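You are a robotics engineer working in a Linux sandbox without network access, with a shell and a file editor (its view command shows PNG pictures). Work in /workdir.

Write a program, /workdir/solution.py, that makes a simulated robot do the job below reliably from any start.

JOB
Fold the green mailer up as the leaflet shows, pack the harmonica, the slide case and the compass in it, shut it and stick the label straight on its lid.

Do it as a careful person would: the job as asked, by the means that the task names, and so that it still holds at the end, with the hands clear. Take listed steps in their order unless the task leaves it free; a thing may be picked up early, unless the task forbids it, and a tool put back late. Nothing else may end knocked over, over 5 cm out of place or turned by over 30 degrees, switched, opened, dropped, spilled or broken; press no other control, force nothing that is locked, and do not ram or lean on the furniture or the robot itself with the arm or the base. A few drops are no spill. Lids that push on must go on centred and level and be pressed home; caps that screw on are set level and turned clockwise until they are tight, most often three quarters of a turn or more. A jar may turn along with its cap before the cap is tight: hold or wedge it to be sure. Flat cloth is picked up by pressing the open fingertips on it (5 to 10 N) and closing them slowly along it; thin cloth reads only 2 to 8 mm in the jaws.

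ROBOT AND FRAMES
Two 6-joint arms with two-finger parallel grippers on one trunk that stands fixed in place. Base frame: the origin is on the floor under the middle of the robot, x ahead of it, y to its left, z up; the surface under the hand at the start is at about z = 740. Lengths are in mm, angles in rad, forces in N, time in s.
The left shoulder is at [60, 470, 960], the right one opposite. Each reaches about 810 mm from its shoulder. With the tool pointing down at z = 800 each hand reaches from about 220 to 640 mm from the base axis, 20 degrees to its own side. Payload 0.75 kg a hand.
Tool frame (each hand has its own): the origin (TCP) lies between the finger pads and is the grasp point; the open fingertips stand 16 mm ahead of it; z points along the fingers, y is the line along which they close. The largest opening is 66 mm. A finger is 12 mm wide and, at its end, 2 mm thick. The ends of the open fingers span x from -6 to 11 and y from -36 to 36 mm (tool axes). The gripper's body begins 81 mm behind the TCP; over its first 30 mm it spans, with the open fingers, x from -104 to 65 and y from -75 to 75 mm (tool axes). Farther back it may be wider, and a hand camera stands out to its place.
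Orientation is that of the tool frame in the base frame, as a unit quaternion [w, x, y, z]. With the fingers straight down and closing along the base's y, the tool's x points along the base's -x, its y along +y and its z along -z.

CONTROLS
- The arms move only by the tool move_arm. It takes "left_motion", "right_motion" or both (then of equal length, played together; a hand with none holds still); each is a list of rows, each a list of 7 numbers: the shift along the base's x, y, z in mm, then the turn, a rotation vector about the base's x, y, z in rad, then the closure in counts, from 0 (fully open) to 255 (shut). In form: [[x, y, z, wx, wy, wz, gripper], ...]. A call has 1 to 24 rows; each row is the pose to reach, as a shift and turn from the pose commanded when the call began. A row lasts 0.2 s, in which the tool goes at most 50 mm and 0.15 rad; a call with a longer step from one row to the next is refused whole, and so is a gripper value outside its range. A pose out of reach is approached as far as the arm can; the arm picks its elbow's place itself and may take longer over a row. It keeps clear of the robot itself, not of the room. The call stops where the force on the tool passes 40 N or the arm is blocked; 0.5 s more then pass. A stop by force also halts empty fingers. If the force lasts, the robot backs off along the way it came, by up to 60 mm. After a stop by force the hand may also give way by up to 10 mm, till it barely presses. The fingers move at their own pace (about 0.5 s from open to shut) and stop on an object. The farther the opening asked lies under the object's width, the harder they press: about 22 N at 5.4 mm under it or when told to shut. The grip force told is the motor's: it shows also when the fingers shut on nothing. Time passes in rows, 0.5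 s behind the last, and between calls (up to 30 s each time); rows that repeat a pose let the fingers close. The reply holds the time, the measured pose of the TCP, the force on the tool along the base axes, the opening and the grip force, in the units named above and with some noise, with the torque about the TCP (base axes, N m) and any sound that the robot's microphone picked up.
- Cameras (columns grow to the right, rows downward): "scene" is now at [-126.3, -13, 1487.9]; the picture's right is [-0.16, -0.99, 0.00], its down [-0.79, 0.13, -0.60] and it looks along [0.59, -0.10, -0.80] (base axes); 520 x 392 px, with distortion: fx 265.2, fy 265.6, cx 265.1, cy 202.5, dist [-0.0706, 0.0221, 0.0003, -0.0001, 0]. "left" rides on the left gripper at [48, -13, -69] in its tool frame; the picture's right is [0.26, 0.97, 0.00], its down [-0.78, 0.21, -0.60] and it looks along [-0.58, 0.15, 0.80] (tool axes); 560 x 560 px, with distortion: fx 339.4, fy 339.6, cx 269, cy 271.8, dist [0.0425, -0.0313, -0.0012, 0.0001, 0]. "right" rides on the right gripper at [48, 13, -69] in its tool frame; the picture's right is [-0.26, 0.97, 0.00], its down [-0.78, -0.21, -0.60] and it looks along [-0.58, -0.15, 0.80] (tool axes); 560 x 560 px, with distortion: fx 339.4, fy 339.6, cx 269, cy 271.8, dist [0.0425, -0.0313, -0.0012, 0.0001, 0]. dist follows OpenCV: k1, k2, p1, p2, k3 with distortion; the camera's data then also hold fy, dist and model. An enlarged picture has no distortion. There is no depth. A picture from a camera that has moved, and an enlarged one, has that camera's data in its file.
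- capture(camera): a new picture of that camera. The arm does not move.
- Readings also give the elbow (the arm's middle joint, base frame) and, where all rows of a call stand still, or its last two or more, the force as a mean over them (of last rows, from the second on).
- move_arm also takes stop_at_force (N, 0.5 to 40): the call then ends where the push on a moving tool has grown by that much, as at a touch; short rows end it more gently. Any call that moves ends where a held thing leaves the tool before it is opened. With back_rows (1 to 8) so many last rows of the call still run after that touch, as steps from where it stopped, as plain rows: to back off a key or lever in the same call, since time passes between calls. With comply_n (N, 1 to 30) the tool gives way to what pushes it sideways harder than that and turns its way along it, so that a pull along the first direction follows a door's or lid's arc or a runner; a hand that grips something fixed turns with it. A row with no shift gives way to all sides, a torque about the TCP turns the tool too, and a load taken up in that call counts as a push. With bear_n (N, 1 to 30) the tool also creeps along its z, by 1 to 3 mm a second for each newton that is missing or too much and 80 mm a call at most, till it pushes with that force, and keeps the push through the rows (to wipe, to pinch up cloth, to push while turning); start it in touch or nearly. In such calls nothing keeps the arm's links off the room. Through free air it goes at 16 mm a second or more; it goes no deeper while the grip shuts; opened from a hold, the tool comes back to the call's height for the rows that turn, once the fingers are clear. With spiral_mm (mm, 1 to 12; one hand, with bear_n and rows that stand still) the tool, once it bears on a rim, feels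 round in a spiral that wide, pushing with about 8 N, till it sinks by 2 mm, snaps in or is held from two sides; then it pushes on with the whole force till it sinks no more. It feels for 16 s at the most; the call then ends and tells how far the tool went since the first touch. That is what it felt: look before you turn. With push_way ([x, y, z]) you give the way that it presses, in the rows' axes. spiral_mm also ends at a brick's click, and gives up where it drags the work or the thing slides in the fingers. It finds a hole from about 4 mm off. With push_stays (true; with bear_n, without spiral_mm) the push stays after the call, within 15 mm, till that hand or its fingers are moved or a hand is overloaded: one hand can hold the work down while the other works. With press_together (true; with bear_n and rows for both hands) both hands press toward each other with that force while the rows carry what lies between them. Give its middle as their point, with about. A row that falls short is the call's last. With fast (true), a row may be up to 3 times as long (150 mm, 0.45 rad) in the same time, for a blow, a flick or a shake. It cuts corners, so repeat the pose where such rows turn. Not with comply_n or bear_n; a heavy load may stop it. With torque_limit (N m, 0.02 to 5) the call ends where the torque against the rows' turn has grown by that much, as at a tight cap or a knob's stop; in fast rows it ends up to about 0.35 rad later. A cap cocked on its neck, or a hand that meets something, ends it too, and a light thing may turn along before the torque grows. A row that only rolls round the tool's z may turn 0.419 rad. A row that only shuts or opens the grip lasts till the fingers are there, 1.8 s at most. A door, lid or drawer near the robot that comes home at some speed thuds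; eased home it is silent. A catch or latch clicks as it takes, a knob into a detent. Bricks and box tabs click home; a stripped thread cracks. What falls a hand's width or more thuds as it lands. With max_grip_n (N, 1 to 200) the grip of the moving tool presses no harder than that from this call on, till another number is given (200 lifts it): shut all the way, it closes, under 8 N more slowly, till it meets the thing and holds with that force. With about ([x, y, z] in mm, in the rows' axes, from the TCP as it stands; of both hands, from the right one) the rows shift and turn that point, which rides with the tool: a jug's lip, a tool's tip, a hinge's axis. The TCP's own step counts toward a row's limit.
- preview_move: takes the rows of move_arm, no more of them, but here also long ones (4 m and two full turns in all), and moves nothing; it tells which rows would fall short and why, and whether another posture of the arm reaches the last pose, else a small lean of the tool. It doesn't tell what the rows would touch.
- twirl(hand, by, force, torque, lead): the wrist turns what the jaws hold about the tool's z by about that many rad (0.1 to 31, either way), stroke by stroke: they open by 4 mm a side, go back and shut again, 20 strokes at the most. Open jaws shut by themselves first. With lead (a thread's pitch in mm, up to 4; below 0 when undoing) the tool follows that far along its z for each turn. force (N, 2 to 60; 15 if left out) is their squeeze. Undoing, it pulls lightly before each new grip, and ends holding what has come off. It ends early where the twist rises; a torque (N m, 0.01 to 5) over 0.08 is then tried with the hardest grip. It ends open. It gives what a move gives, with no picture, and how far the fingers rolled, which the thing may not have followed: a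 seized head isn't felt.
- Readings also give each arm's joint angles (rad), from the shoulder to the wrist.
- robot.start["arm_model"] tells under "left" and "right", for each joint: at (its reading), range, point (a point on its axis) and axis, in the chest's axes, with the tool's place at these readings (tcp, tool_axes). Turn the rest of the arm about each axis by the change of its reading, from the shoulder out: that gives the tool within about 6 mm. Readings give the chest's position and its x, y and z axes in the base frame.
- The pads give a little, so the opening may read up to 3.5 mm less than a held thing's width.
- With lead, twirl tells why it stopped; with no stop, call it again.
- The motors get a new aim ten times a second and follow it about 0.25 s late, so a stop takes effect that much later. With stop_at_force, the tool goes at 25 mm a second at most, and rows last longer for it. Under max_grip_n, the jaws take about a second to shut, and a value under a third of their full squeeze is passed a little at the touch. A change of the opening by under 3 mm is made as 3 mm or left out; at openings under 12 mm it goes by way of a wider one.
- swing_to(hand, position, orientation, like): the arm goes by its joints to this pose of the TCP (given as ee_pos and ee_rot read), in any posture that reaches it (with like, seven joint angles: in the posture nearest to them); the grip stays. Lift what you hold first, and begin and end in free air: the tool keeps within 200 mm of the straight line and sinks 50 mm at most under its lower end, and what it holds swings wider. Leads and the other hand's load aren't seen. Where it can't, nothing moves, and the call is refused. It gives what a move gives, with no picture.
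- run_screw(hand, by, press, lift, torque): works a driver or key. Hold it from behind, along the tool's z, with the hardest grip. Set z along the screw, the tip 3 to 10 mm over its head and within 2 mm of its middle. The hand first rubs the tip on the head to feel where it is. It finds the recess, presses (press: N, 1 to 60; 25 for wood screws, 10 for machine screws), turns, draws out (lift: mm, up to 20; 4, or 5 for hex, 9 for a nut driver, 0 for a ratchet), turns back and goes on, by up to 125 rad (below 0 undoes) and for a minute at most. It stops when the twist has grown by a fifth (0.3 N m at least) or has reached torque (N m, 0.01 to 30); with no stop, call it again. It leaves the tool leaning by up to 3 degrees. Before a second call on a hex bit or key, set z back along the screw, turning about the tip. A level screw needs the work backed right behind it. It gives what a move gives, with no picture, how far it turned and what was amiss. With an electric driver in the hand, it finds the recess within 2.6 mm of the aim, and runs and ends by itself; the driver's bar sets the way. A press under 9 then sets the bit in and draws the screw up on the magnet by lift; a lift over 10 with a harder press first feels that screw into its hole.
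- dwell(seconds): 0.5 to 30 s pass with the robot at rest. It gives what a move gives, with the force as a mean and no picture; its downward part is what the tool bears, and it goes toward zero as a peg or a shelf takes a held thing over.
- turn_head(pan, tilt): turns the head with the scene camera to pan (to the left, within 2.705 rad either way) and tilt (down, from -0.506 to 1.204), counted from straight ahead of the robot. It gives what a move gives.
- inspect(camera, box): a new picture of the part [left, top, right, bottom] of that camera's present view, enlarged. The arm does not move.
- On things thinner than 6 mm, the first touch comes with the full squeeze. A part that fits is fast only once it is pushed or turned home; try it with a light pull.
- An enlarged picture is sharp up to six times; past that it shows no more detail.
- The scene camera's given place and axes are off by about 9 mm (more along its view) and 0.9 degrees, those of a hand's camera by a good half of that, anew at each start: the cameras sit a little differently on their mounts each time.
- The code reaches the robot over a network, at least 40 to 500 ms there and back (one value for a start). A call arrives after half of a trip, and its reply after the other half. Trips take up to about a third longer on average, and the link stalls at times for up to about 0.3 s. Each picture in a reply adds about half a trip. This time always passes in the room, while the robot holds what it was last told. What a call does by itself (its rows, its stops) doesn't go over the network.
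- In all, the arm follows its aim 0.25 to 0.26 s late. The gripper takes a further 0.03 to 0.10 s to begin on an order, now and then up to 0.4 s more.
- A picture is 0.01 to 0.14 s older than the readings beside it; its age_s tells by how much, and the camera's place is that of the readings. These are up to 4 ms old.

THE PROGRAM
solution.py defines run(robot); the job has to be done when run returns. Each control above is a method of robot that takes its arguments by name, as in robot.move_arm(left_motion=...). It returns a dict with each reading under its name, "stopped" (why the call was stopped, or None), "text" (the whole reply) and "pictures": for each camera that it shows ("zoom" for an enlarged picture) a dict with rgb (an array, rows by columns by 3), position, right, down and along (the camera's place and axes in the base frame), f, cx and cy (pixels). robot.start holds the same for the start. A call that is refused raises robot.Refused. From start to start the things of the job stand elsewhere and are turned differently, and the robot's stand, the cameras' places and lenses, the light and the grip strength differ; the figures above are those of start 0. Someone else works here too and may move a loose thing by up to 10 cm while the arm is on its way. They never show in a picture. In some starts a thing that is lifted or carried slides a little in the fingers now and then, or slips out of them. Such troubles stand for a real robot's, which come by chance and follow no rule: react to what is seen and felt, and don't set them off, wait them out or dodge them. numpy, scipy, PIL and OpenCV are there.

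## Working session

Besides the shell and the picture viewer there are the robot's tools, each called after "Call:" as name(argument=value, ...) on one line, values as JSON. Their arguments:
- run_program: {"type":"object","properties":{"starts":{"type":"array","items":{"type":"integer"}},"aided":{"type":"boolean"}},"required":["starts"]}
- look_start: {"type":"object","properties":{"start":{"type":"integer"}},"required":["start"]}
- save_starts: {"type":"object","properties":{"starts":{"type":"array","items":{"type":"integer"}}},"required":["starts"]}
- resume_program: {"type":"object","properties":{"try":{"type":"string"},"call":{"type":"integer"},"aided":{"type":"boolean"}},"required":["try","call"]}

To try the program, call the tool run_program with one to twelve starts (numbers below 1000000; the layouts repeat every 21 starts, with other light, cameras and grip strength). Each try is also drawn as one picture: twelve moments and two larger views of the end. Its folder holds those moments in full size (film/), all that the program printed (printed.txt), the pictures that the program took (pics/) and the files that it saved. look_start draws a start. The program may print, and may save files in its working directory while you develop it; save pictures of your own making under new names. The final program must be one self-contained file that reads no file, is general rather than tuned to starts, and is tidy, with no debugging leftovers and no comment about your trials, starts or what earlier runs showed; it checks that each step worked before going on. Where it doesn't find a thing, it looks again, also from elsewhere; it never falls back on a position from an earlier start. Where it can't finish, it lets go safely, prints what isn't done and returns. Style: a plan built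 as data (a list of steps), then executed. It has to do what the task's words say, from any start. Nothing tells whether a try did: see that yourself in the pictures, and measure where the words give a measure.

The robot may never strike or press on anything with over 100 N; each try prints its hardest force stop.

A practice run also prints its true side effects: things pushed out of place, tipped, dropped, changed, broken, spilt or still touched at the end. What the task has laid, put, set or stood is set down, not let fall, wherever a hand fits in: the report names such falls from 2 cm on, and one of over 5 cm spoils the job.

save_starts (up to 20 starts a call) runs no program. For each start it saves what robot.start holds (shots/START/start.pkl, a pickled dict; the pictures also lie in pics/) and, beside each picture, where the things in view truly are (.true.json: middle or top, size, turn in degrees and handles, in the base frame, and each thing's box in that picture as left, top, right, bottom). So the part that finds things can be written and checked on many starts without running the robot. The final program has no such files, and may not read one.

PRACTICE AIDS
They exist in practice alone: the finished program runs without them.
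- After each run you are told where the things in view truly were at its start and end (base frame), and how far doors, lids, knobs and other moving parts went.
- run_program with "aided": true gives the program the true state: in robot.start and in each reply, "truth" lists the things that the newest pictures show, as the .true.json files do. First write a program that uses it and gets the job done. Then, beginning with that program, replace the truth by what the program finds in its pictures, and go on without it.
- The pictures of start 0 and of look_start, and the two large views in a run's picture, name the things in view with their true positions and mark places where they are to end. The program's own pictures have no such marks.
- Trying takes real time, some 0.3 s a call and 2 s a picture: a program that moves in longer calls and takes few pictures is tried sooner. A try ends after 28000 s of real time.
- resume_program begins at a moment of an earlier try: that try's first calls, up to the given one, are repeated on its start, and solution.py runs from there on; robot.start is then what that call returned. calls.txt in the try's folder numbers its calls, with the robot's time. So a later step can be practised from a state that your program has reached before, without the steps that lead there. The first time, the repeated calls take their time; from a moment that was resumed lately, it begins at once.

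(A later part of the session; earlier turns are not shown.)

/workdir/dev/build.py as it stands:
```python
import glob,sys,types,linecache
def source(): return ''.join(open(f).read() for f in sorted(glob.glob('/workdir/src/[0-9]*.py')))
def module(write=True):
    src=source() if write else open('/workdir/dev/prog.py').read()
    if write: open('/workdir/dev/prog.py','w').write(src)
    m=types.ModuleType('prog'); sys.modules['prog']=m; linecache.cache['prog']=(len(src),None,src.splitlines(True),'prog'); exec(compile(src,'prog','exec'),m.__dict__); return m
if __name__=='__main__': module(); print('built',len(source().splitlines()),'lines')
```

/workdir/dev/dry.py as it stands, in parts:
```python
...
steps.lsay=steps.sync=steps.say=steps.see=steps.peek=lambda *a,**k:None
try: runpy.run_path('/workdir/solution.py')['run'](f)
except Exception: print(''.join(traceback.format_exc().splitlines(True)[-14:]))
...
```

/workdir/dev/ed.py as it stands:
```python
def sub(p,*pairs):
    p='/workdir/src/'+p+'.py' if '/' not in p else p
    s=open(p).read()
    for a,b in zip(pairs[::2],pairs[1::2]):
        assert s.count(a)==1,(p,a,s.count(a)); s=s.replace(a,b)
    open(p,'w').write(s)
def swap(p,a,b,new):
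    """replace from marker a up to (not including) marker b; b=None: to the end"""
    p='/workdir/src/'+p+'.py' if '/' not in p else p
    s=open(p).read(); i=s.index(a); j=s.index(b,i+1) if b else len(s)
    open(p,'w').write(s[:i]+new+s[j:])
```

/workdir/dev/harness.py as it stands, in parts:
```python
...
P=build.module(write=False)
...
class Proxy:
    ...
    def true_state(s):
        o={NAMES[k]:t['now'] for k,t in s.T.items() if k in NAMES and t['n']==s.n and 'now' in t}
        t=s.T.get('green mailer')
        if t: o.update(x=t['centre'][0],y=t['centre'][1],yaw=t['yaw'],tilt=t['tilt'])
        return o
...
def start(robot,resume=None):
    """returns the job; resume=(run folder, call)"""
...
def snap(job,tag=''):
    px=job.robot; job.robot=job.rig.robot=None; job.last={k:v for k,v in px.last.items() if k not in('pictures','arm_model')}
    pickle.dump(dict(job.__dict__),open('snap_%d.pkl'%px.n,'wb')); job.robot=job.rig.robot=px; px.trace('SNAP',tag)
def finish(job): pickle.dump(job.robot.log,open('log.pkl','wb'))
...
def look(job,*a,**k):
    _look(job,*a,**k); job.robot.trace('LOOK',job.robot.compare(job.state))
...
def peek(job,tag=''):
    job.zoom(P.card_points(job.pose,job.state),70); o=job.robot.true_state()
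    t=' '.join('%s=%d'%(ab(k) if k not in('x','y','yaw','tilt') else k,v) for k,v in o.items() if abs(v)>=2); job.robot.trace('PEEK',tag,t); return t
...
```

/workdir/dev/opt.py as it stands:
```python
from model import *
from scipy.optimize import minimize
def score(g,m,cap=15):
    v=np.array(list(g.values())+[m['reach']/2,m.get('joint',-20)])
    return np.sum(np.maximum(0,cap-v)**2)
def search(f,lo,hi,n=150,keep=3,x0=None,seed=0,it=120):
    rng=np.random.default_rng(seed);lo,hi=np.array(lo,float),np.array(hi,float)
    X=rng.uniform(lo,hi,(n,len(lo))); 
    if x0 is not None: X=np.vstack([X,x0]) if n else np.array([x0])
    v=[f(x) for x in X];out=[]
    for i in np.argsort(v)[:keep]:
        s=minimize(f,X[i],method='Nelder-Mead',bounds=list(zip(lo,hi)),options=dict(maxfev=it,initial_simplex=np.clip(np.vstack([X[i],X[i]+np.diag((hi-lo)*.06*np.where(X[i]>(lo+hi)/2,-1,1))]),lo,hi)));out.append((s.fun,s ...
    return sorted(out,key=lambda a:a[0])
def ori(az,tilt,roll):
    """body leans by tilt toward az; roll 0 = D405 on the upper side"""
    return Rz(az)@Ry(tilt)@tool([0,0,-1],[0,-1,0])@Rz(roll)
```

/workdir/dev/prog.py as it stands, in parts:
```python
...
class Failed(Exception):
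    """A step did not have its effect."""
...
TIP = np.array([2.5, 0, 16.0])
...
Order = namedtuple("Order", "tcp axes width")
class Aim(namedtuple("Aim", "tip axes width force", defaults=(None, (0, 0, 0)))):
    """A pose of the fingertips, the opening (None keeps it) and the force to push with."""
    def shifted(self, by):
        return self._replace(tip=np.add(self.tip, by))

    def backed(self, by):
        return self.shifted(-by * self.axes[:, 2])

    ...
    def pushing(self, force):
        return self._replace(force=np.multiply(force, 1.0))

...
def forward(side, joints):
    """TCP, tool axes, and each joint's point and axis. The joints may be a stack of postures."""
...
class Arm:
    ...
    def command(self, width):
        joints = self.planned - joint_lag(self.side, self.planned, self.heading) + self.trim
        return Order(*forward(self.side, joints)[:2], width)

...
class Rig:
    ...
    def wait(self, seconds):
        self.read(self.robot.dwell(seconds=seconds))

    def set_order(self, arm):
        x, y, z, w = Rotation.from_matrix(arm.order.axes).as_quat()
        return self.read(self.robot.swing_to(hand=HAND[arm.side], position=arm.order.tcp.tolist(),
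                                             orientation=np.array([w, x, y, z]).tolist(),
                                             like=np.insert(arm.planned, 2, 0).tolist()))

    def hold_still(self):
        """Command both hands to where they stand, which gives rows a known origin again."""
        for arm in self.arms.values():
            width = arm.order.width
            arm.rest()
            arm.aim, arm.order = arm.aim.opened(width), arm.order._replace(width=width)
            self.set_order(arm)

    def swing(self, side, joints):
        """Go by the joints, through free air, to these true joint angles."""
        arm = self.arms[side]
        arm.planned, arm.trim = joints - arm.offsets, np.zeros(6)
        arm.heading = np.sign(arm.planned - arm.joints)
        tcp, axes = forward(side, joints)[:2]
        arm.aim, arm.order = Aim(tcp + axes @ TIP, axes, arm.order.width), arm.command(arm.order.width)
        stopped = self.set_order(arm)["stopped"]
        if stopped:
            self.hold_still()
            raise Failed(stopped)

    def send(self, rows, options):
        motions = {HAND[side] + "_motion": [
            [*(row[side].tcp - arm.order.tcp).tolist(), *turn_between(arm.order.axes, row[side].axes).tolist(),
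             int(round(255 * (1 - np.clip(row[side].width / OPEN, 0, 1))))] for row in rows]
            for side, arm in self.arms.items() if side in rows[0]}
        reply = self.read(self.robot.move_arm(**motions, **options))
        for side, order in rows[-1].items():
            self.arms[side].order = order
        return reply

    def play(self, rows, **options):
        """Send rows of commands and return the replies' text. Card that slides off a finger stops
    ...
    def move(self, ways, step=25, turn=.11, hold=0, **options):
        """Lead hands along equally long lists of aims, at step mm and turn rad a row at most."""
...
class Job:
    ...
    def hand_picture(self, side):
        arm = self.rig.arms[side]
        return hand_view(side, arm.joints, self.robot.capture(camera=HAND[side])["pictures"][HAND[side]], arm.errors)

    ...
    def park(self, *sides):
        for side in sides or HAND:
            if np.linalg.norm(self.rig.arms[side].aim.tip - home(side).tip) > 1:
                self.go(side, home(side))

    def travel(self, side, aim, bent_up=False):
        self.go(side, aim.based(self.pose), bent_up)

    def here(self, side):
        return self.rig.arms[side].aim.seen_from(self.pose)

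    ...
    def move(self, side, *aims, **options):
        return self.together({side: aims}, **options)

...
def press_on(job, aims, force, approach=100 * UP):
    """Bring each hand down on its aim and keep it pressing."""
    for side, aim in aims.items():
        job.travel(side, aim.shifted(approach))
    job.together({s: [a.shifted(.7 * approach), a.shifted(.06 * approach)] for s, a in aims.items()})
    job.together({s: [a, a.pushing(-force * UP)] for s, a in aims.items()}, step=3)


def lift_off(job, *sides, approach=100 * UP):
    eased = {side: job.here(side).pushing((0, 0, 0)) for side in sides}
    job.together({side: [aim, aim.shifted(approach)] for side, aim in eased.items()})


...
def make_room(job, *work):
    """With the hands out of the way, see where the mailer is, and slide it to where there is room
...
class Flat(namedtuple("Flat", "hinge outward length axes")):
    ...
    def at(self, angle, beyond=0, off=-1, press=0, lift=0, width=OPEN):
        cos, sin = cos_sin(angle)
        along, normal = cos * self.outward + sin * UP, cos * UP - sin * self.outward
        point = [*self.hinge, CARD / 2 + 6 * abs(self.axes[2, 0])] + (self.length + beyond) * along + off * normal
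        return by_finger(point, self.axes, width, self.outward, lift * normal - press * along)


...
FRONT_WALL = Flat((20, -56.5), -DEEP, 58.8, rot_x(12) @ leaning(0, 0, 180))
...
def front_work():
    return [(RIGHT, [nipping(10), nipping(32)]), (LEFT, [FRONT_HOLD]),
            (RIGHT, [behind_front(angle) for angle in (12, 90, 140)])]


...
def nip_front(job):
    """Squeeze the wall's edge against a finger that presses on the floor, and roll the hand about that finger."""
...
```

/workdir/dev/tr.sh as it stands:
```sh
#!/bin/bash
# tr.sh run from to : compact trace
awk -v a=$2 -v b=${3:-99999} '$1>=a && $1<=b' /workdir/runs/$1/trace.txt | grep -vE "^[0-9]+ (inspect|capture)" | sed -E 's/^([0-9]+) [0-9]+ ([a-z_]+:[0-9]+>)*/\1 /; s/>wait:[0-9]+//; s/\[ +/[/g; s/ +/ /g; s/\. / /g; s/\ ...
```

```bash
cd /workdir; dev/tr.sh 079_start11 130
```

```text
130 pry:1244 |r [124 81 12] e[0.4 -0.8 -0.4] f[-2 2 2] w66/0 
131 pry:1245 |r [125 80 5] e[1.1 -1.6 -1.2] f[0 -2 10] w66/0 
132 pry:1246 |r [114 77 5] e[-1.5 -4.8 -1 ] f[18 -8 5] w66/0 
133 pry:1247 |r [90 78 47] e[0.2 -4 -5.3] f[11 -8 7] w66/0 
134 wait:372 |l [-3 17 5] e[-2.8 -2.6 -0.6] f[0 1 24] w0/19 |r [89 78 48] e[-0.7 -3.8 -4.6] f[11 -6 8] w66/0 
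135 pry:1249 |r [124 81 33] e[-0.5 -1.2 -0.8] f[-6 8 -2] w66/0 
136 raise_back:1351 |r [141 82 115] e[-1.5 0.3 -0.1] f[1 -1 -4] w66/0 
137 LOOK 391,7,-89.0 d[0.4 0.6 0 ] F=84/83 rbe=27/28 
141 raise_back:1355 |r [128 95 32] e[-0.4 0.2 -1.5] f[3 -6 3] w66/0 
142 settle:456 |r [128 95 32] e[-0.5 0.3 -1.1] f[-2 7 -6] w66/0 
143 settle:456 |r [128 94 34] e[-0.2 -0.4 0.8] f[-2 6 -5] w66/0 
144 raise_back:1357 |r [83 97 33] e[1.9 -0.1 1.5] f[4 5 -5] w66/0 
145 raise_back:1359 |r [93 55 44] e[3.3 -0.4 -3.6] f[6 6 0] w46/4 
146 wait:372 |l [1 19 5] e[-3 -2.8 -0.5] f[0 0 24] w0/19 |r [93 55 45] e[3.2 -1.1 -3.2] f[5 6 2] w46/3 
147 raise_back:1362 |r [79 91 36] e[5.6 3.4 1.5] f[9 -8 12] w45/1 
148 raise_back:1363 |r [84 52 39] e[2.4 1 -5.9] f[2 4 -6] w22/2 
149 raise_back:1365 |r [83 62 44] e[0.6 2.1 -0.5] f[5 -5 4] w2/25 
150 raise_back:1368 |r [83 62 44] e[0.6 1.9 -0.7] f[-3 4 13] w2/25 
151 lift_off:1136 |l [6 21 77] e[1.8 -0.6 1.4] f[-1 1 -5] w0/19 
156 raise_back:1371 |r [83 24 31] e[1.3 3.1 5.3] f[1 4 19] w3/25 
157 wait:372 |l [-426 -106 258] e[-0.5 -2.3 -2.4] f[0 1 -1] w0/19 |r [83 22 30] e[1 0.9 4.1] f[1 2 20] w3/25 
158 raise_back:1374 |r [81 60 50] e[-1.2 0.8 5.3] f[3 -4 -1] w2/25 
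159 raise_back:1375 |r [80 60 50] e[-1.6 1.5 6 ] f[0 0 -3] w30/0 
160 raise_back:1376 |r [157 59 93] e[-0.1 -2.3 -1.3] f[-2 8 -4] w30/0 
164 LOOK 391,9,-88.7 d[0.1 0.5 0.3] F=83/? B=78/? rbe=10/? rr=0/1+0 
164 END 3 raise the back wall True 391,9,-88.7 d[0.1 0.5 0.3] F=83/? B=78/? rbe=10/? rr=0/1+0
164 SNAP 4 fold the right ears in
165 LOOK 391,9,-88.7 d[0.1 0.4 0.3] F=83/? B=78/? rbe=10/? rr=0/1+0 
169 press_on:1130 |l [-26 8 10] e[-2.1 -1.2 -1.8] f[1 0 3] w0/18 
170 press_on:1131 |l [-26 8 4] e[-2.1 -1.3 -0.6] f[0 1 17] w0/19 
171 LOOK 391,8,-88.7 d[0.7 -0.3 0.3] F=83/82 B=78/79 lr=0/0+-1 rbe=10/? 
175 fold_ears:1406 |r [142 77 25] e[2.1 0.6 -0.3] f[3 -7 3] w0/18 
176 fold_ears:1407 |r [72 39 34] e[1.1 2.6 -0.1] f[4 -4 3] w0/18 
177 wait:372 |l [-27 7 4] e[-2.2 -1.2 -0.7] f[0 1 20] w0/19 |r [70 40 34] e[-0.9 4.3 -0.4] f[1 -2 2] w0/19 
178 fold_ears:1410 |r [166 33 91] e[0.7 -1.2 -3.6] f[-3 5 -3] w0/18 
184 fold_ears:1406 |r [138 -81 28] e[1.6 0.2 1.6] f[4 -3 3] w0/18 
185 fold_ears:1407 |r [73 -32 32] e[2.2 1 -0.2] f[4 -4 2] w0/19 
186 wait:372 |l [-27 7 4] e[-2.2 -1.3 -0.7] f[1 2 21] w0/18 |r [70 -32 33] e[-0.6 1.5 0.1] f[1 -1 1] w0/19 
187 fold_ears:1410 |r [166 -32 92] e[0.1 -0.3 -1.2] f[-3 4 -4] w0/18 
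188 lift_off:1136 |l [-23 6 114] e[1.7 -2.4 -0.5] f[0 0 -3] w0/19 
195 LOOK 391,8,-88.7 d[0.9 -0.6 0.4] F=75/? B=66/? rfe=81/80 rbe=83/? rr=0/1+0 
195 END 4 fold the right ears in True 391,8,-88.7 d[0.9 -0.6 0.4] F=75/? B=66/? rfe=81/80 rbe=83/? rr=0/1+0
195 SNAP 5 fold the left ears in
196 LOOK 391,8,-88.7 d[0.7 -0.5 0.4] F=75/? B=66/? rfe=81/80 rbe=83/? rr=0/1+0 
200 press_on:1130 |r [24 7 9] e[0.5 -2 -2.5] f[-1 1 2] w0/18 
201 press_on:1131 |r [25 8 4] e[0.6 -1.4 -1.1] f[-8 7 18] w0/18 
202 LOOK 392,8,-88.7 d[0.2 0.2 0.4] F=75/75 B=66/68 rfe=81/80 rbe=83/82 rr=0/1+-1 
206 fold_ears:1406 |l [-137 89 15] e[-0.2 1.3 -2.8] f[-2 -5 3] w0/19 
207 fold_ears:1407 |l [-70 44 38] e[0.7 1 0 ] f[-5 -4 3] w0/19 
208 wait:372 |l [-69 46 37] e[2.2 2.3 -1.2] f[-2 -2 2] w0/19 |r [26 7 4] e[0.9 -1.7 -1.1] f[-4 3 18] w0/18 
209 fold_ears:1410 |l [-164 38 96] e[1.2 -3.4 -3.2] f[2 5 -4] w0/19 
214 fold_ears:1406 |l [-137 -84 23] e[-0.3 0.9 -0.3] f[-2 -2 5] w0/19 
215 fold_ears:1407 |l [-71 -34 37] e[-0.3 2.9 1.3] f[-3 -4 3] w0/19 
216 wait:372 |l [-69 -34 37] e[1.9 3 1.2] f[-1 -1 2] w0/19 |r [26 6 4] e[0.9 -2.1 -1 ] f[-3 3 18] w0/18 
217 fold_ears:1410 |l [-166 -37 90] e[-0.7 -1.8 -5.5] f[2 4 -4] w0/19 
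218 lift_off:1136 |r [25 8 114] e[0.4 -0.8 -1 ] f[1 -1 -4] w0/18 
225 LOOK 391,8,-88.7 d[0.5 -0.3 0.3] F=75/? B=63/? lfe=81/81 lbe=84/? rfe=81/80 rbe=83/? rr=0/1+0 
225 END 5 fold the left ears in True 391,8,-88.7 d[0.5 -0.3 0.3] F=75/? B=63/? lfe=81/81 lbe=84/? rfe=81/80 rbe=83/? rr=0/1+0
225 SNAP end
```

```bash
cd /workdir
cat > solution.py <<'E'
import sys; sys.path.insert(0,'/workdir/dev')
from harness import *
def run(robot):
    job=start(robot,('077_start11',78)); U=P.UP
    try:
        P.make_room(job,*P.front_work()); P.nip_front(job); job.state['front']=15; job.park(); job.look('front')
        P.press_on(job,{-1:P.FRONT_HOLD},21); s=job.state['front']; B=P.behind_front
        job.travel(1,B(s).shifted(50*U-12*P.DEEP)); job.move(1,B(s).shifted(-12*P.DEEP),step=12)
        job.move(1,*[B(a,4) for a in np.linspace(s,135,14)],step=6); job.state['front']=135; print(peek(job))
        def D(a,F): return P.FRONT_WALL.at(a,-8,-2,0,0,0).pushing(-F*U)
        job.move(1,D(138,6),step=4); P.lift_off(job,-1); job.park(-1); print(peek(job)); snap(job)
        for a,F in ((145,8),(150,12),(155,16),(160,20),(160,25)):
            job.move(1,D(a,F),step=3,hold=2); job.hand_picture(1); print(a,F,job.robot.true_state().get('front'),peek(job))
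        job.rig.wait(20); print(peek(job))
        job.move(1,*[D(a,0) for a in np.linspace(150,70,6)],step=6); job.move(1,job.here(1).shifted(60*U)); job.state['front']=88; job.park(); job.look('front'); print(peek(job))
    finally: finish(job)
E
```

```text
(no output)
```

Call:
resume_program(try="077_start11", call=78, aided=true)

```text
start 11: the program crashed; ended at 177 s after 34 calls; force stops 0; side effects: ml box front is still touched; picture: runs/080_start11/film.png
truly, at the start (base frame, mm): green mailer middle [356.0, -4.0, 741.0], turned -90.0 degrees; harmonica middle [379.0, -297.0, 757.0], turned 5.0 degrees; green mailer inside top [360.0, -4.0, 743.0], turned -90.0 degrees; slide case middle [365.0, -468.0, 756.0], turned 6.0 degrees; compass middle [402.0, -382.0, 756.0], turned -18.0 degrees; label middle [367.0, 372.0, 815.0], turned -97.0 degrees; green mailer front wall middle [271.0, -4.0, 741.0], turned to 0.0 degrees (shut 90.0, open 0.0); green mailer left front ear middle [272.0, 116.0, 741.0], turned to -0.0 degrees (shut 90.0, open 0.0); green mailer left outer wall middle [357.0, 123.0, 741.0], turned to -0.0 degrees (shut 90.0, open 0.0); green mailer right front ear middle [271.0, -123.0, 741.0], turned to -0.0 degrees (shut 90.0, open 0.0); green mailer back wall middle [442.0, -5.0, 741.0], turned to -0.0 degrees (shut 90.0, open 0.0); green mailer right outer wall middle [355.0, -132.0, 741.0], turned to -0.0 degrees (shut 90.0, open 0.0); green mailer left wall top middle [357.0, 156.0, 741.0], turned to 0.0 degrees (shut 90.0, open 0.0); green mailer left back ear middle [441.0, 115.0, 741.0], turned to 0.0 degrees (shut 90.0, open 0.0); green mailer right wall top middle [355.0, -164.0, 741.0], turned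 to 0.0 degrees (shut 90.0, open 0.0); green mailer left inner wall middle [357.0, 187.0, 741.0], turned to 0.0 degrees (shut 90.0, open 0.0)
truly, at the end (base frame, mm): green mailer middle [388.0, 2.0, 741.0], turned -91.0 degrees; harmonica middle [379.0, -297.0, 757.0], turned 5.0 degrees; green mailer inside top [392.0, 2.0, 743.0], turned -91.0 degrees; slide case middle [365.0, -468.0, 756.0], turned 6.0 degrees; compass middle [402.0, -382.0, 756.0], turned -18.0 degrees; label middle [367.0, 372.0, 815.0], turned -97.0 degrees; green mailer front wall middle [354.0, 3.0, 760.0], turned to 141.0 degrees (shut 90.0, open 0.0); green mailer right front ear middle [348.0, -117.0, 762.0], turned to -10.5 degrees (shut 90.0, open 0.0); green mailer right outer wall middle [386.0, -125.0, 742.0], turned to 0.2 degrees (shut 90.0, open 0.0); green mailer back wall middle [473.0, 1.0, 742.0], turned to 0.0 degrees (shut 90.0, open 0.0); green mailer left front ear middle [351.0, 122.0, 762.0], turned to -10.5 degrees (shut 90.0, open 0.0); green mailer right wall top middle [386.0, -158.0, 742.0], turned to 0.0 degrees (shut 90.0, open 0.0); green mailer right back ear middle [470.0, -119.0, 742.0], turned to 0.2 degrees (shut 90.0, open 0.0); green mailer left outer wall middle [389.0, 130.0, 742.0], turned to 0.1 degrees (shut 90.0, open 0.0); green mailer left back ear middle [473.0, 121.0, 742.0], turned to 0.1 degrees (shut 90.0, open 0.0); green mailer right inner wall middle [385.0, -189.0, 742.0], turned to 0.0 degrees (shut 90.0, open 0.0)
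truly, parts that move: green mailer front wall turns from 90 (shut) to 0 (open) degrees: 0 at the start, 0 to 141.6 on the way, 141 at the end; green mailer left front ear turns from 90 (shut) to 0 (open) degrees: -0 at the start, -10.5 to -0 on the way, -10.5 at the end; green mailer left outer wall turns from 90 (shut) to 0 (open) degrees: -0 at the start, -0 to 0.1 on the way, 0.1 at the end; green mailer right front ear turns from 90 (shut) to 0 (open) degrees: -0 at the start, -10.5 to -0 on the way, -10.5 at the end; green mailer back wall turns from 90 (shut) to 0 (open) degrees: -0 at the start, -0 to 0.1 on the way, 0 at the end; green mailer right outer wall turns from 90 (shut) to 0 (open) degrees: -0 at the start, -0 to 0.2 on the way, 0.2 at the end; green mailer left wall top turns from 90 (shut) to 0 (open) degrees: 0 at the start, 0 to 0 on the way, -0 at the end; green mailer left back ear turns from 90 (shut) to 0 (open) degrees: 0 at the start, 0 to 0.1 on the way, 0.1 at the end
F=134 x=392 y=3 yaw=-91
Traceback (most recent call last):
  File "solution.py", line 11, in run
    job.move(1,D(138,6),step=4); P.lift_off(job,-1); job.park(-1); print(peek(job)); snap(job)
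                                                     ~~~~~~~~^^^^
  File "prog", line 1026, in park
    self.go(side, home(side))
    ~~~~~~~^^^^^^^^^^^^^^^^^^
  File "prog", line 1021, in go
    self.rig.swing(side, joints)
    ~~~~~~~~~~~~~~^^^^^^^^^^^^^^
  File "prog", line 395, in swing
    stopped = self.set_order(arm)["stopped"]
              ~~~~~~~~~~~~~~^^^^^
  File "prog", line 376, in set_order
    return self.read(self.robot.swing_to(hand=HAND[arm.side], position=arm.order.tcp.tolist(),
                     ~~~~~~~~~~~~~~~~~~~^^^^^^^^^^^^^^^^^^^^^^^^^^^^^^^^^^^^^^^^^^^^^^^^^^^^^^
  File "/workdir/dev/harness.py", line 20, in call
    r=getattr(s.r,name)(**kw); s.n+=1; s.truth(r); s.last.update(r); J=s.job
Refused: it found no way there; nothing moved
```

```bash
cd /workdir; dev/tr.sh 080_start11 106
```

```text
106 |r [21 -95 15] e[0.8 -2.4 -1.1] f[-2 2 2] w66/0 
107 |r [21 -16 46] e[1.1 -3.7 5.2] f[6 -7 4] w20/1 
108 |r [21 -10 41] e[1.2 2.2 0.2] f[7 -7 5] w20/0 
109 PEEK F=134 x=392 y=3 yaw=-91
110 |r [20 -14 37] e[0.5 6 0.4] f[-11 10 11] w6/25 
111 lift_off:1136 |l [9 18 106] e[-0.6 -1.1 -0.5] f[0 1 -4] w0/19 
```

```bash
cd /workdir; cat > /tmp/e.py <<'E'
import sys; sys.path.insert(0,'/workdir/dev')
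from ed import *
swap('20_arms','    def swing(self','    def send(','''    def swing(self, side, joints):
        """Go by the joints, through free air, to these true joint angles; by rows where that is refused."""
        arm = self.arms[side]
        arm.planned, arm.trim = joints - arm.offsets, np.zeros(6)
        arm.heading = np.sign(arm.planned - arm.joints)
        tcp, axes = forward(side, joints)[:2]
        before = arm.order
        arm.aim, arm.order = Aim(tcp + axes @ TIP, axes, before.width), arm.command(before.width)
        try:
            stopped = self.set_order(arm)["stopped"]
        except self.robot.Refused:
            goal, arm.order, stopped = arm.order, before, None
            self.play([{side: goal}])
        if stopped:
            self.hold_still()
            raise Failed(stopped)

''')
sub('/workdir/solution.py','def D(a,F): return P.FRONT_WALL.at(a,-8,-2,0,0,0)','def D(a,F): return P.FRONT_WALL.at(a,-8,-2,0,0,22)')
E
python3 /tmp/e.py; python3 dev/build.py
```

```text
built 1468 lines
```

Call:
resume_program(try="077_start11", call=78, aided=true)

```text
start 11: the program crashed; ended at 177 s after 34 calls; force stops 0; side effects: ml box front is still touched; picture: runs/081_start11/film.png
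truly, at the start (base frame, mm): green mailer middle [356.0, -4.0, 741.0], turned -90.0 degrees; harmonica middle [379.0, -297.0, 757.0], turned 5.0 degrees; green mailer inside top [360.0, -4.0, 743.0], turned -90.0 degrees; slide case middle [365.0, -468.0, 756.0], turned 6.0 degrees; compass middle [402.0, -382.0, 756.0], turned -18.0 degrees; label middle [367.0, 372.0, 815.0], turned -97.0 degrees; green mailer front wall middle [271.0, -4.0, 741.0], turned to 0.0 degrees (shut 90.0, open 0.0); green mailer left front ear middle [272.0, 116.0, 741.0], turned to -0.0 degrees (shut 90.0, open 0.0); green mailer left outer wall middle [357.0, 123.0, 741.0], turned to -0.0 degrees (shut 90.0, open 0.0); green mailer right front ear middle [271.0, -123.0, 741.0], turned to -0.0 degrees (shut 90.0, open 0.0); green mailer back wall middle [442.0, -5.0, 741.0], turned to -0.0 degrees (shut 90.0, open 0.0); green mailer right outer wall middle [355.0, -132.0, 741.0], turned to -0.0 degrees (shut 90.0, open 0.0); green mailer left wall top middle [357.0, 156.0, 741.0], turned to 0.0 degrees (shut 90.0, open 0.0); green mailer left back ear middle [441.0, 115.0, 741.0], turned to 0.0 degrees (shut 90.0, open 0.0); green mailer right wall top middle [355.0, -164.0, 741.0], turned to 0.0 degrees (shut 90.0, open 0.0); green mailer left inner wall middle [357.0, 187.0, 741.0], turned to 0.0 degrees (shut 90.0, open 0.0)
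truly, at the end (base frame, mm): green mailer middle [395.0, 4.0, 741.0], turned -91.0 degrees; harmonica middle [379.0, -297.0, 757.0], turned 5.0 degrees; green mailer inside top [399.0, 4.0, 743.0], turned -91.0 degrees; slide case middle [365.0, -468.0, 756.0], turned 6.0 degrees; compass middle [402.0, -382.0, 756.0], turned -18.0 degrees; label middle [367.0, 372.0, 815.0], turned -97.0 degrees; green mailer front wall middle [359.0, 4.0, 762.0], turned to 135.9 degrees (shut 90.0, open 0.0); green mailer back wall middle [481.0, 3.0, 742.0], turned to 0.0 degrees (shut 90.0, open 0.0); green mailer right front ear middle [356.0, -116.0, 762.0], turned to -2.8 degrees (shut 90.0, open 0.0); green mailer left front ear middle [359.0, 124.0, 762.0], turned to -2.8 degrees (shut 90.0, open 0.0); green mailer right outer wall middle [394.0, -124.0, 742.0], turned to 0.0 degrees (shut 90.0, open 0.0); green mailer left outer wall middle [397.0, 131.0, 742.0], turned to 0.0 degrees (shut 90.0, open 0.0); green mailer left back ear middle [481.0, 122.0, 742.0], turned to 0.1 degrees (shut 90.0, open 0.0); green mailer right wall top middle [393.0, -156.0, 742.0], turned to -0.0 degrees (shut 90.0, open 0.0); green mailer right back ear middle [478.0, -117.0, 742.0], turned to 0.1 degrees (shut 90.0, open 0.0); green mailer left wall top middle [397.0, 163.0, 742.0], turned to -0.0 degrees (shut 90.0, open 0.0)
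truly, parts that move: green mailer front wall turns from 90 (shut) to 0 (open) degrees: 0 at the start, 0 to 135.9 on the way, 135.9 at the end; green mailer left front ear turns from 90 (shut) to 0 (open) degrees: -0 at the start, -3.1 to -0 on the way, -2.8 at the end; green mailer left outer wall turns from 90 (shut) to 0 (open) degrees: -0 at the start, -0 to 0.1 on the way, 0 at the end; green mailer right front ear turns from 90 (shut) to 0 (open) degrees: -0 at the start, -3.1 to -0 on the way, -2.8 at the end; green mailer back wall turns from 90 (shut) to 0 (open) degrees: -0 at the start, -0 to -0 on the way, 0 at the end; green mailer right outer wall turns from 90 (shut) to 0 (open) degrees: -0 at the start, -0 to 0.1 on the way, 0 at the end; green mailer left wall top turns from 90 (shut) to 0 (open) degrees: 0 at the start, 0 to 0 on the way, -0 at the end; green mailer left back ear turns from 90 (shut) to 0 (open) degrees: 0 at the start, 0 to 0.1 on the way, 0.1 at the end
F=135 x=395 y=3 yaw=-91
111 lift_off:1141 stopped in row 11 (left hand): the arm was blocked (hand on the other arm)
Traceback (most recent call last):
  File "solution.py", line 11, in run
    job.move(1,D(138,6),step=4); P.lift_off(job,-1); job.park(-1); print(peek(job)); snap(job)
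                                 ~~~~~~~~~~^^^^^^^^
  File "prog", line 1141, in lift_off
    job.together({side: [aim, aim.shifted(approach)] for side, aim in eased.items()})
    ~~~~~~~~~~~~^^^^^^^^^^^^^^^^^^^^^^^^^^^^^^^^^^^^^^^^^^^^^^^^^^^^^^^^^^^^^^^^^^^^^
  File "prog", line 1040, in together
    return self.rig.move({side: [aim.based(self.pose) for aim in aims] for side, aims in ways.items()}, **options)
           ~~~~~~~~~~~~~^^^^^^^^^^^^^^^^^^^^^^^^^^^^^^^^^^^^^^^^^^^^^^^^^^^^^^^^^^^^^^^^^^^^^^^^^^^^^^^^^^^^^^^^^^
  File "prog", line 452, in move
    return self.play(orders, **options)
           ~~~~~~~~~^^^^^^^^^^^^^^^^^^^
  File "prog", line 430, in play
    self.hold_still()
    ~~~~~~~~~~~~~~~^^
  File "prog", line 386, in hold_still
    self.set_order(arm)
    ~~~~~~~~~~~~~~^^^^^
  File "prog", line 376, in set_order
    return self.read(self.robot.swing_to(hand=HAND[arm.side], position=arm.order.tcp.tolist(),
                     ~~~~~~~~~~~~~~~~~~~^^^^^^^^^^^^^^^^^^^^^^^^^^^^^^^^^^^^^^^^^^^^^^^^^^^^^^
  File "/workdir/dev/harness.py", line 20, in call
    r=getattr(s.r,name)(**kw); s.n+=1; s.truth(r); s.last.update(r); J=s.job
Refused: it found no way there; nothing moved
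```

```bash
cd /workdir; dev/tr.sh 081_start11 108
```

```text
108 |r [21 -10 40] e[0.9 2.2 -0.4] f[8 -7 6] w20/1 
109 PEEK F=135 x=395 y=3 yaw=-91
110 |r [20 -12 36] e[0.1 -3 -3.2] f[7 -4 5] w23/0 
111 lift_off:1141 |l [-5 7 32] e[-15.1 -12 -74.2] f[2 2 1] w0/18 stopped in row 11 (left hand): the arm was blocked (hand on the other arm)
```

```bash
cd /workdir; cat > /tmp/e.py <<'E'
import sys; sys.path.insert(0,'/workdir/dev')
from ed import *
sub('20_arms','''arm.order._replace(width=width)
            self.set_order(arm)
''','''arm.order._replace(width=width)
            try:
                self.set_order(arm)
            except self.robot.Refused:
                arm.order = Order(*forward(arm.side, arm.joints)[:2], width)
''')
sub('/workdir/solution.py','P.lift_off(job,-1); job.park(-1);','h=job.here(-1).pushing((0,0,0)); job.move(-1,h,h.shifted(5*U).backed(110));')
E
python3 /tmp/e.py; python3 dev/build.py
```

```text
built 1471 lines
```

Call:
resume_program(try="077_start11", call=78, aided=true)

```text
start 11: the program ran to its end; ended at 229 s after 60 calls; force stops 0; side effects: none; picture: runs/082_start11/film.png
truly, at the start (base frame, mm): green mailer middle [356.0, -4.0, 741.0], turned -90.0 degrees; harmonica middle [379.0, -297.0, 757.0], turned 5.0 degrees; green mailer inside top [360.0, -4.0, 743.0], turned -90.0 degrees; slide case middle [365.0, -468.0, 756.0], turned 6.0 degrees; compass middle [402.0, -382.0, 756.0], turned -18.0 degrees; label middle [367.0, 372.0, 815.0], turned -97.0 degrees; green mailer front wall middle [271.0, -4.0, 741.0], turned to 0.0 degrees (shut 90.0, open 0.0); green mailer left front ear middle [272.0, 116.0, 741.0], turned to -0.0 degrees (shut 90.0, open 0.0); green mailer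 left outer wall middle [357.0, 123.0, 741.0], turned to -0.0 degrees (shut 90.0, open 0.0); green mailer right front ear middle [271.0, -123.0, 741.0], turned to -0.0 degrees (shut 90.0, open 0.0); green mailer back wall middle [442.0, -5.0, 741.0], turned to -0.0 degrees (shut 90.0, open 0.0); green mailer right outer wall middle [355.0, -132.0, 741.0], turned to -0.0 degrees (shut 90.0, open 0.0); green mailer left wall top middle [357.0, 156.0, 741.0], turned to 0.0 degrees (shut 90.0, open 0.0); green mailer left back ear middle [441.0, 115.0, 741.0], turned to 0.0 degrees (shut 90.0, open 0.0); green mailer right wall top middle [355.0, -164.0, 741.0], turned to 0.0 degrees (shut 90.0, open 0.0); green mailer left inner wall middle [357.0, 187.0, 741.0], turned to 0.0 degrees (shut 90.0, open 0.0)
truly, at the end (base frame, mm): green mailer middle [394.0, 2.0, 742.0], turned -90.0 degrees; harmonica middle [379.0, -297.0, 757.0], turned 5.0 degrees; green mailer inside top [398.0, 2.0, 743.0], turned -90.0 degrees; slide case middle [365.0, -468.0, 756.0], turned 6.0 degrees; compass middle [402.0, -382.0, 756.0], turned -18.0 degrees; label middle [367.0, 372.0, 815.0], turned -97.0 degrees; label feeder middle [412.0, 366.0, 777.0], turned -97.0 degrees; keepsake board middle [382.0, -382.0, 744.0], turned 2.0 degrees; green mailer left inner wall middle [395.0, 194.0, 742.0], turned to -0.0 degrees (shut 90.0, open 0.0); green mailer right inner wall middle [392.0, -189.0, 742.0], turned to 0.0 degrees (shut 90.0, open 0.0); green mailer left wall top middle [395.0, 162.0, 742.0], turned to 0.0 degrees (shut 90.0, open 0.0); green mailer right wall top middle [392.0, -158.0, 742.0], turned to 0.0 degrees (shut 90.0, open 0.0); green mailer left front ear middle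 [318.0, 115.0, 767.0], turned to -45.1 degrees (shut 90.0, open 0.0); green mailer right front ear middle [316.0, -110.0, 767.0], turned to -45.1 degrees (shut 90.0, open 0.0); green mailer left outer wall middle [395.0, 130.0, 742.0], turned to 0.0 degrees (shut 90.0, open 0.0); green mailer right outer wall middle [393.0, -125.0, 742.0], turned to 0.0 degrees (shut 90.0, open 0.0)
truly, parts that move: green mailer front wall turns from 90 (shut) to 0 (open) degrees: 0 at the start, 0 to 162.7 on the way, 84.6 at the end; green mailer left front ear turns from 90 (shut) to 0 (open) degrees: -0 at the start, -78.6 to -0 on the way, -45.1 at the end; green mailer left outer wall turns from 90 (shut) to 0 (open) degrees: -0 at the start, -0 to 0.1 on the way, 0 at the end; green mailer right front ear turns from 90 (shut) to 0 (open) degrees: -0 at the start, -78.6 to -0 on the way, -45.1 at the end; green mailer back wall turns from 90 (shut) to 0 (open) degrees: -0 at the start, -0 to -0 on the way, -0 at the end; green mailer right outer wall turns from 90 (shut) to 0 (open) degrees: -0 at the start, -0 to 0.1 on the way, 0 at the end; green mailer left wall top turns from 90 (shut) to 0 (open) degrees: 0 at the start, 0 to 0 on the way, 0 at the end; green mailer left back ear turns from 90 (shut) to 0 (open) degrees: 0 at the start, 0 to 0.1 on the way, 0.1 at the end
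F=135 x=390 y=2 yaw=-90
lfe=-3 rfe=-3 F=136 x=390 y=2 yaw=-90
145 8 141.1 lfe=-10 rfe=-10 F=141 x=391 y=2 yaw=-90
150 12 145.6 lfe=-20 rfe=-20 F=146 x=392 y=2 yaw=-90
155 16 149.4 lfe=-31 rfe=-31 F=149 x=392 y=2 yaw=-90
160 20 153.5 lfe=-50 rfe=-50 F=155 x=392 y=3 yaw=-90
160 25 161.6 lfe=-74 rfe=-74 F=161 x=391 yaw=-90
lfe=-78 rfe=-78 F=162 x=391 yaw=-90
lfe=-45 rfe=-45 x=394 y=2 yaw=-90
```

```bash
cd /workdir; dev/tr.sh 082_start11 108
```

```text
108 |r [21 -11 40] e[0.7 1.6 -0.3] f[8 -8 5] w20/1 
109 PEEK F=135 x=390 y=2 yaw=-90
110 |r [20 -12 37] e[0.2 -2.4 -2 ] f[3 -3 8] w23/0 
111 |l [-50 54 99] e[-2.9 -0.9 0.2] f[1 1 -4] w0/19 
112 PEEK lfe=-3 rfe=-3 F=136 x=390 y=2 yaw=-90
112 SNAP 
113 |r [20 -9 33] e[-0.5 -4 -1.6] f[6 -5 11] w23/1 
115 PEEK lfe=-10 rfe=-10 F=141 x=391 y=2 yaw=-90
116 |r [19 -7 30] e[-0.9 -3.9 -0.8] f[6 -5 18] w23/0 
118 PEEK lfe=-20 rfe=-20 F=146 x=392 y=2 yaw=-90
119 |r [19 -5 27] e[-0.9 -4.5 0.4] f[8 -6 21] w22/0 
121 PEEK lfe=-31 rfe=-31 F=149 x=392 y=2 yaw=-90
122 |r [19 -4 25] e[-0.8 -5.1 2.1] f[6 -7 25] w22/0 
124 PEEK lfe=-50 rfe=-50 F=155 x=392 y=3 yaw=-90
125 |r [20 -2 19] e[0.2 -3.4 -4.2] f[-8 4 20] w21/0 
127 PEEK lfe=-74 rfe=-74 F=161 x=391 yaw=-90
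128 wait:372 |l [-50 58 110] e[-2.3 2.8 11.4] f[1 2 -1] w0/18 |r [21 -2 18] e[0.6 -3.6 -5.4] f[-6 2 26] w21/0 
129 PEEK lfe=-78 rfe=-78 F=162 x=391 yaw=-90
130 |r [21 -65 51] e[0.9 -0.1 0.6] f[-9 5 -2] w23/0 
131 |r [21 -67 111] e[0.5 -2 0 ] f[1 0 -3] w23/0 
137 LOOK 391,1,-90.5 d[-0.4 0.3 -0.4] F=46/? lfe=0/-45 rfe=0/-45 
138 PEEK lfe=-45 rfe=-45 x=394 y=2 yaw=-90
```

```bash
cd /workdir; sed -n 216,232p dev/steps.py; for r in 057 059 060 062 063; do echo "== $r"; tail -n +3 runs/${r}_start11/solution.py | cut -c1-240; done; cut -c1-200 runs/060_start11/printed.txt; cut -c1-200 runs/057_start11/printed.txt | head -24
```

```text
def roll4(g,s):
    h,o=hands(s); I=(-2,0,0)
    def L(x,z,lam,w,F=I,grip=None): return V(s,x,z,lam,w,F,grip=grip,outer=True)
    unhold(g,o,100); sync(g); fly(g,o,*EP(s,120,0)[:2]); mv(g,o,EP(s,110,66),EP(s,72,66),v=20)
    mv(g,o,EP(s,62,66),EP(s,60,66,8),v=3); say(g,'on ears',o,h); peek(g)
    mv(g,o,EP(s,51,36,8),v=1.5); say(g,'closed',o,h); peek(g)
    mv(g,h,L(101,34,8,36),L(101,30,2,30),v=4,w=.05); peek(g,'0'); say(g,'',h)
    mv(g,h,L(100,24,0,20,(0,0,-2)),v=2); peek(g,'w20'); say(g,'',h)
    mv(g,h,L(100,22,0,10,(0,0,-4),grip=0),v=2,hold=3,max_grip_n=15); peek(g,'shut'); say(g,'',h)
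    mv(g,h,L(100,22,0,10,(0,0,-8),grip=0),v=2,hold=5,max_grip_n=200); peek(g,'hard'); say(g,'',h)
def roll5(g,s):
    h,o=hands(s); I=(-2,0,0)
    def L(x,z,lam,w,F=I,grip=None): return V(s,x,z,lam,w,F,grip=grip,outer=True)
    mv(g,h,L(101,28,10,46),L(101,20,4,42),L(101,13,2,35),v=4,w=.05); peek(g,'35'); say(g,'',h)
    mv(g,h,L(100,14,0,24,(0,0,0)),v=2); peek(g,'w24'); say(g,'',h)
    mv(g,h,L(100,15,0,14,(0,0,0),grip=0),v=2,hold=5,max_grip_n=200); peek(g,'shut'); say(g,'',h)
    mv(g,h,L(100,17,0,10,(0,0,4),grip=0),v=2,hold=5); peek(g,'up'); say(g,'',h)
== 057
def run(robot):
    g=Rig(robot); g.resume('055_start11',316); g.mute=('right front ear','right back ear','right outer wall','right wall top','right inner wall')
    s=-1; h,o=hands(s)
    try:
        sync(g); brace(g,o,(0,0,-9)); sweep3(g,s); brace(g,o,(-1,0,-9)); roll6(g,s)
    finally: g.save()
== 059
def run(robot):
    g=Rig(robot); g.resume('057_start11',336); g.mute=('right front ear','right back ear','left front ear','left back ear','right outer wall','right wall top','right inner wall')
    s=-1; h,o=hands(s)
    try:
        straddle(g,s); p,R=here(g,o); mv(g,o,(p,R,40),hold=1); mv(g,o,(p+Z*70,R,40),v=25); tuck(g,s)
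    finally: g.save()
== 060
def run(robot):
    g=Rig(robot); g.resume('059_start11',347); g.mute=('right front ear','right back ear','left front ear','left back ear','right outer wall','right wall top','right inner wall')
    s=-1; h,o=hands(s)
    try:
        clamp(g,s); p,R=here(g,o); mv(g,o,(p,R,40),hold=1); mv(g,o,(p+Z*70,R,40),v=25); tuck(g,s)
    finally: g.save()
== 062
def run(robot):
    g=Rig(robot); g.resume('060_start11',370); g.mute=('right front ear','right back ear','left front ear','left back ear','right outer wall','right wall top','right inner wall','left outer wall','left wall top','left inner wall','front wal
    s=-1; h,o=hands(s)
    try:
        both(g,{o:[SB(s,90,0),SB(s,70),SB(s,20,dn=30)],h:[SA(s,55,60,10),SA(s,62,60,10,x=108),SA(s,90,60,10,x=150)]},v=15); peek(g,'free')
        for s in (-1,1):
            h,o=hands(s); park(g,h); sync(g)
            p,R,*_=side(s,(-10,8,0),ori(240,20,148)); hold(g,o,p[:2],R,18,110)
            wing(g,s); unhold(g,o,110)
        park(g,'left'); park(g,'right'); peek(g); sync(g); packall(g)
    finally: g.save()
== 063
def run(robot):
    g=Rig(robot); g.resume('060_start11',370); g.mute=('right front ear','right back ear','left front ear','left back ear','right outer wall','right wall top','right inner wall','left outer wall','left wall top','left inner wall','front wal
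    s=-1; h,o=hands(s)
    try:
        both(g,{o:[SB(s,90,0)],h:[SA(s,51,60,10,(0,0,-25))]},v=5); say(g,'relax',o,h)
        for dn in (12,22,32): mv(g,o,SB(s,90,0,dn,d=44),v=5); say(g,'pull',o,h)
        mv(g,o,SB(s,20,dn=30),v=15); say(g,'up',o,h)
        mv(g,h,SA(s,55,60,10),SA(s,62,60,10,x=108),SA(s,90,60,10,x=150),v=15); peek(g,'free')
        if g.T['green mailer']['centre'][2]>745: return
        for s in (-1,1):
            h,o=hands(s); park(g,h); sync(g)
            p,R,*_=side(s,(-10,8,0),ori(240,20,148)); hold(g,o,p[:2],R,18,110)
            wing(g,s); unhold(g,o,110)
        park(g,'left'); park(g,'right'); peek(g); sync(g); packall(g)
    finally: g.save()
349 f box 366,-67,742,-90/0 lo=89 lt=9 li=86
349  box 366,-67,742,-90/0 lo=89 lt=9 li=86 | l w13/6 e[ 2.  -2.9  2.5] f[ 1  3 12]
353  box 366,-67,741,-90/0 F=88 lo=88 B=91 lt=11 li=95
356 45 box 366,-67,742,-90/0 F=88 lo=87 B=91 lt=12 li=125
356  box 366,-67,742,-90/0 F=88 lo=87 B=91 lt=12 li=125 | r w0/0 e[-0.9  0.  -1. ] f[ 6 -3  4] | l w13/6 e[ 0.3 -2.8 -0.1] f[-1  2 12]
358 60 box 366,-67,742,-90/1 F=88 lo=90 B=91 lt=10 li=141
358  box 366,-67,742,-90/1 F=88 lo=90 B=91 lt=10 li=141 | r w0/0 e[-1.5 -0.2 -0.6] f[10 -4  4] | l w14/7 e[ 2.3 -3.6  1.5] f[-4  0 10]
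360 75 box 366,-66,741,-90/0 F=88 lo=90 B=91 lt=30 li=133
360  box 366,-66,741,-90/0 F=88 lo=90 B=91 lt=30 li=133 | r w0/0 e[0.3 0.1 0.9] f[16 -6  6] | l w14/10 e[ 2.6 -3.6  1. ] f[-9 -3 11]
362 90 box 365,-66,742,-90/0 F=88 lo=90 B=91 lt=53 li=124
362  box 365,-66,742,-90/0 F=88 lo=90 B=91 lt=53 li=124 | r w0/0 e[ 0.9  0.1 -0. ] f[18 -3  4] | l w14/9 e[ 2.7 -3.5  1.2] f[-10  -1   4]
363 press 16 box 365,-67,741,-90/0 F=88 lo=90 B=91 lt=60 li=120 | r w0/0 e[-1.2 -0.9 -1.1] f[15 -3  1] | l w14/10 e[ 3.  -4.8  2.1] f[-2  6 18]
364  box 365,-66,741,-90/0 F=88 lo=90 B=91 lt=60 li=119
365 press 22 box 364,-65,741,-90/0 F=88 lo=90 B=91 lt=68 li=112 | r w0/0 e[-2.4 -2.5 -2.1] f[13 -1  1] | l w15/13 e[ 2.  -6.2  0.8] f[-5  3 22]
366  box 364,-65,741,-89/0 F=88 lo=90 B=91 lt=69 li=111
367 press 28 box 363,-65,742,-89/0 F=88 lo=90 B=91 lt=76 li=104 | r w0/0 e[-3.1 -3.3 -2.7] f[ 8  1 -2] | l w16/15 e[ 1.  -7.  -0.2] f[-4  4 26]
368  box 363,-65,742,-89/0 F=88 lo=90 B=91 lt=77 li=104
  [369] heard: click, click
369 press 33 box 363,-65,742,-89/0 F=89 lo=90 B=91 lt=80 li=100 | r w0/0 e[-3.4 -3.7 -3.2] f[ 7  1 -3] | l w16/16 e[ 0.7 -7.6 -0.8] f[ 2  7 30]
370  box 363,-64,742,-89/0 F=89 lo=90 B=91 lt=81 li=100
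320 table box 367,-68,741,-90/0 lfe=92 | l w66/0 e[-0.4 -1.4  0.3] f[-2 -2 17]
321 edge box 365,-64,742,-90/0 lbe=88 | l w66/0 e[-0.7 -2.1  0.5] f[-22  -7  10]
322 lift box 365,-69,741,-90/0 lfe=92 lt=15 lbe=88 li=52 | l w66/0 e[-1.6 -1.6 -3.8] f[-8 -3  4]
323  box 365,-69,741,-90/0 lfe=92 lt=15 lbe=88 li=53
326 pried box 365,-69,741,-90/0 F=88 lt=4 li=30
329 15/40 box 366,-66,742,-90/0 lfe=92 lo=11 lt=9 li=43
331 39/58 box 366,-65,742,-90/0 lfe=92 lt=13 li=55
333 76/76 box 366,-66,741,-90/0 lfe=92 lo=75 lt=15 li=70
333  box 366,-66,741,-90/0 lfe=92 lo=75 lt=15 li=70 | l w20/0 e[-0.3  0.   0.4] f[-5 -4  2]
336 off box 366,-66,741,-90/0 lo=33 lt=2 li=34
340 b box 366,-66,741,-90/0 lfe=92 lo=71 lt=7 li=52
342 c box 366,-66,741,-90/0 lfe=92 lo=90 lt=12 lbe=90 li=69
344 d box 366,-66,741,-90/0 lfe=92 lo=90 lt=14 lbe=90 li=93
344  box 366,-66,741,-90/0 lfe=92 lo=90 lt=14 lbe=90 li=93 | l w48/0 e[2.6 1.5 5.1] f[-9 -4  4]
346 35 box 366,-68,741,-90/0 lfe=90 lo=89 lt=11 lbe=90 li=134
346  box 366,-68,741,-90/0 lfe=90 lo=89 lt=11 lbe=90 li=134 | l w33/1 e[2.4 1.1 3.8] f[-9 -3  5]
348 w24 box 365,-67,742,-89/0 lfe=90 lo=90 lt=25 lbe=90 li=135
350 shut box 364,-67,742,-89/0 lfe=90 lo=90 lt=58 lbe=90 li=122
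350  box 364,-67,742,-89/0 lfe=90 lo=90 lt=58 lbe=90 li=122 | l w9/22 e[ 1.1 -2.7 -3.4] f[13  5 -1]
352 down box 364,-67,741,-89/0 lfe=90 lo=90 lt=59 lbe=90 li=120
353 roll -2 box 364,-67,741,-89/0 lfe=90 lo=90 lt=61 lbe=90 li=119 | l w8/21 e[ 1.5 -3.1 -3.3] f[-2 -2  6]
354  box 364,-67,741,-89/0 lfe=90 lo=90 lt=61 lbe=90 li=119
355 roll -8 box 364,-67,741,-89/0 lfe=90 lo=90 lt=61 lbe=90 li=118 | l w10/25 e[ 1.1 -3.  -3.2] f[-11  -6   8]
356  box 364,-67,741,-89/0 lfe=90 lo=90 lt=61 lbe=90 li=118
```

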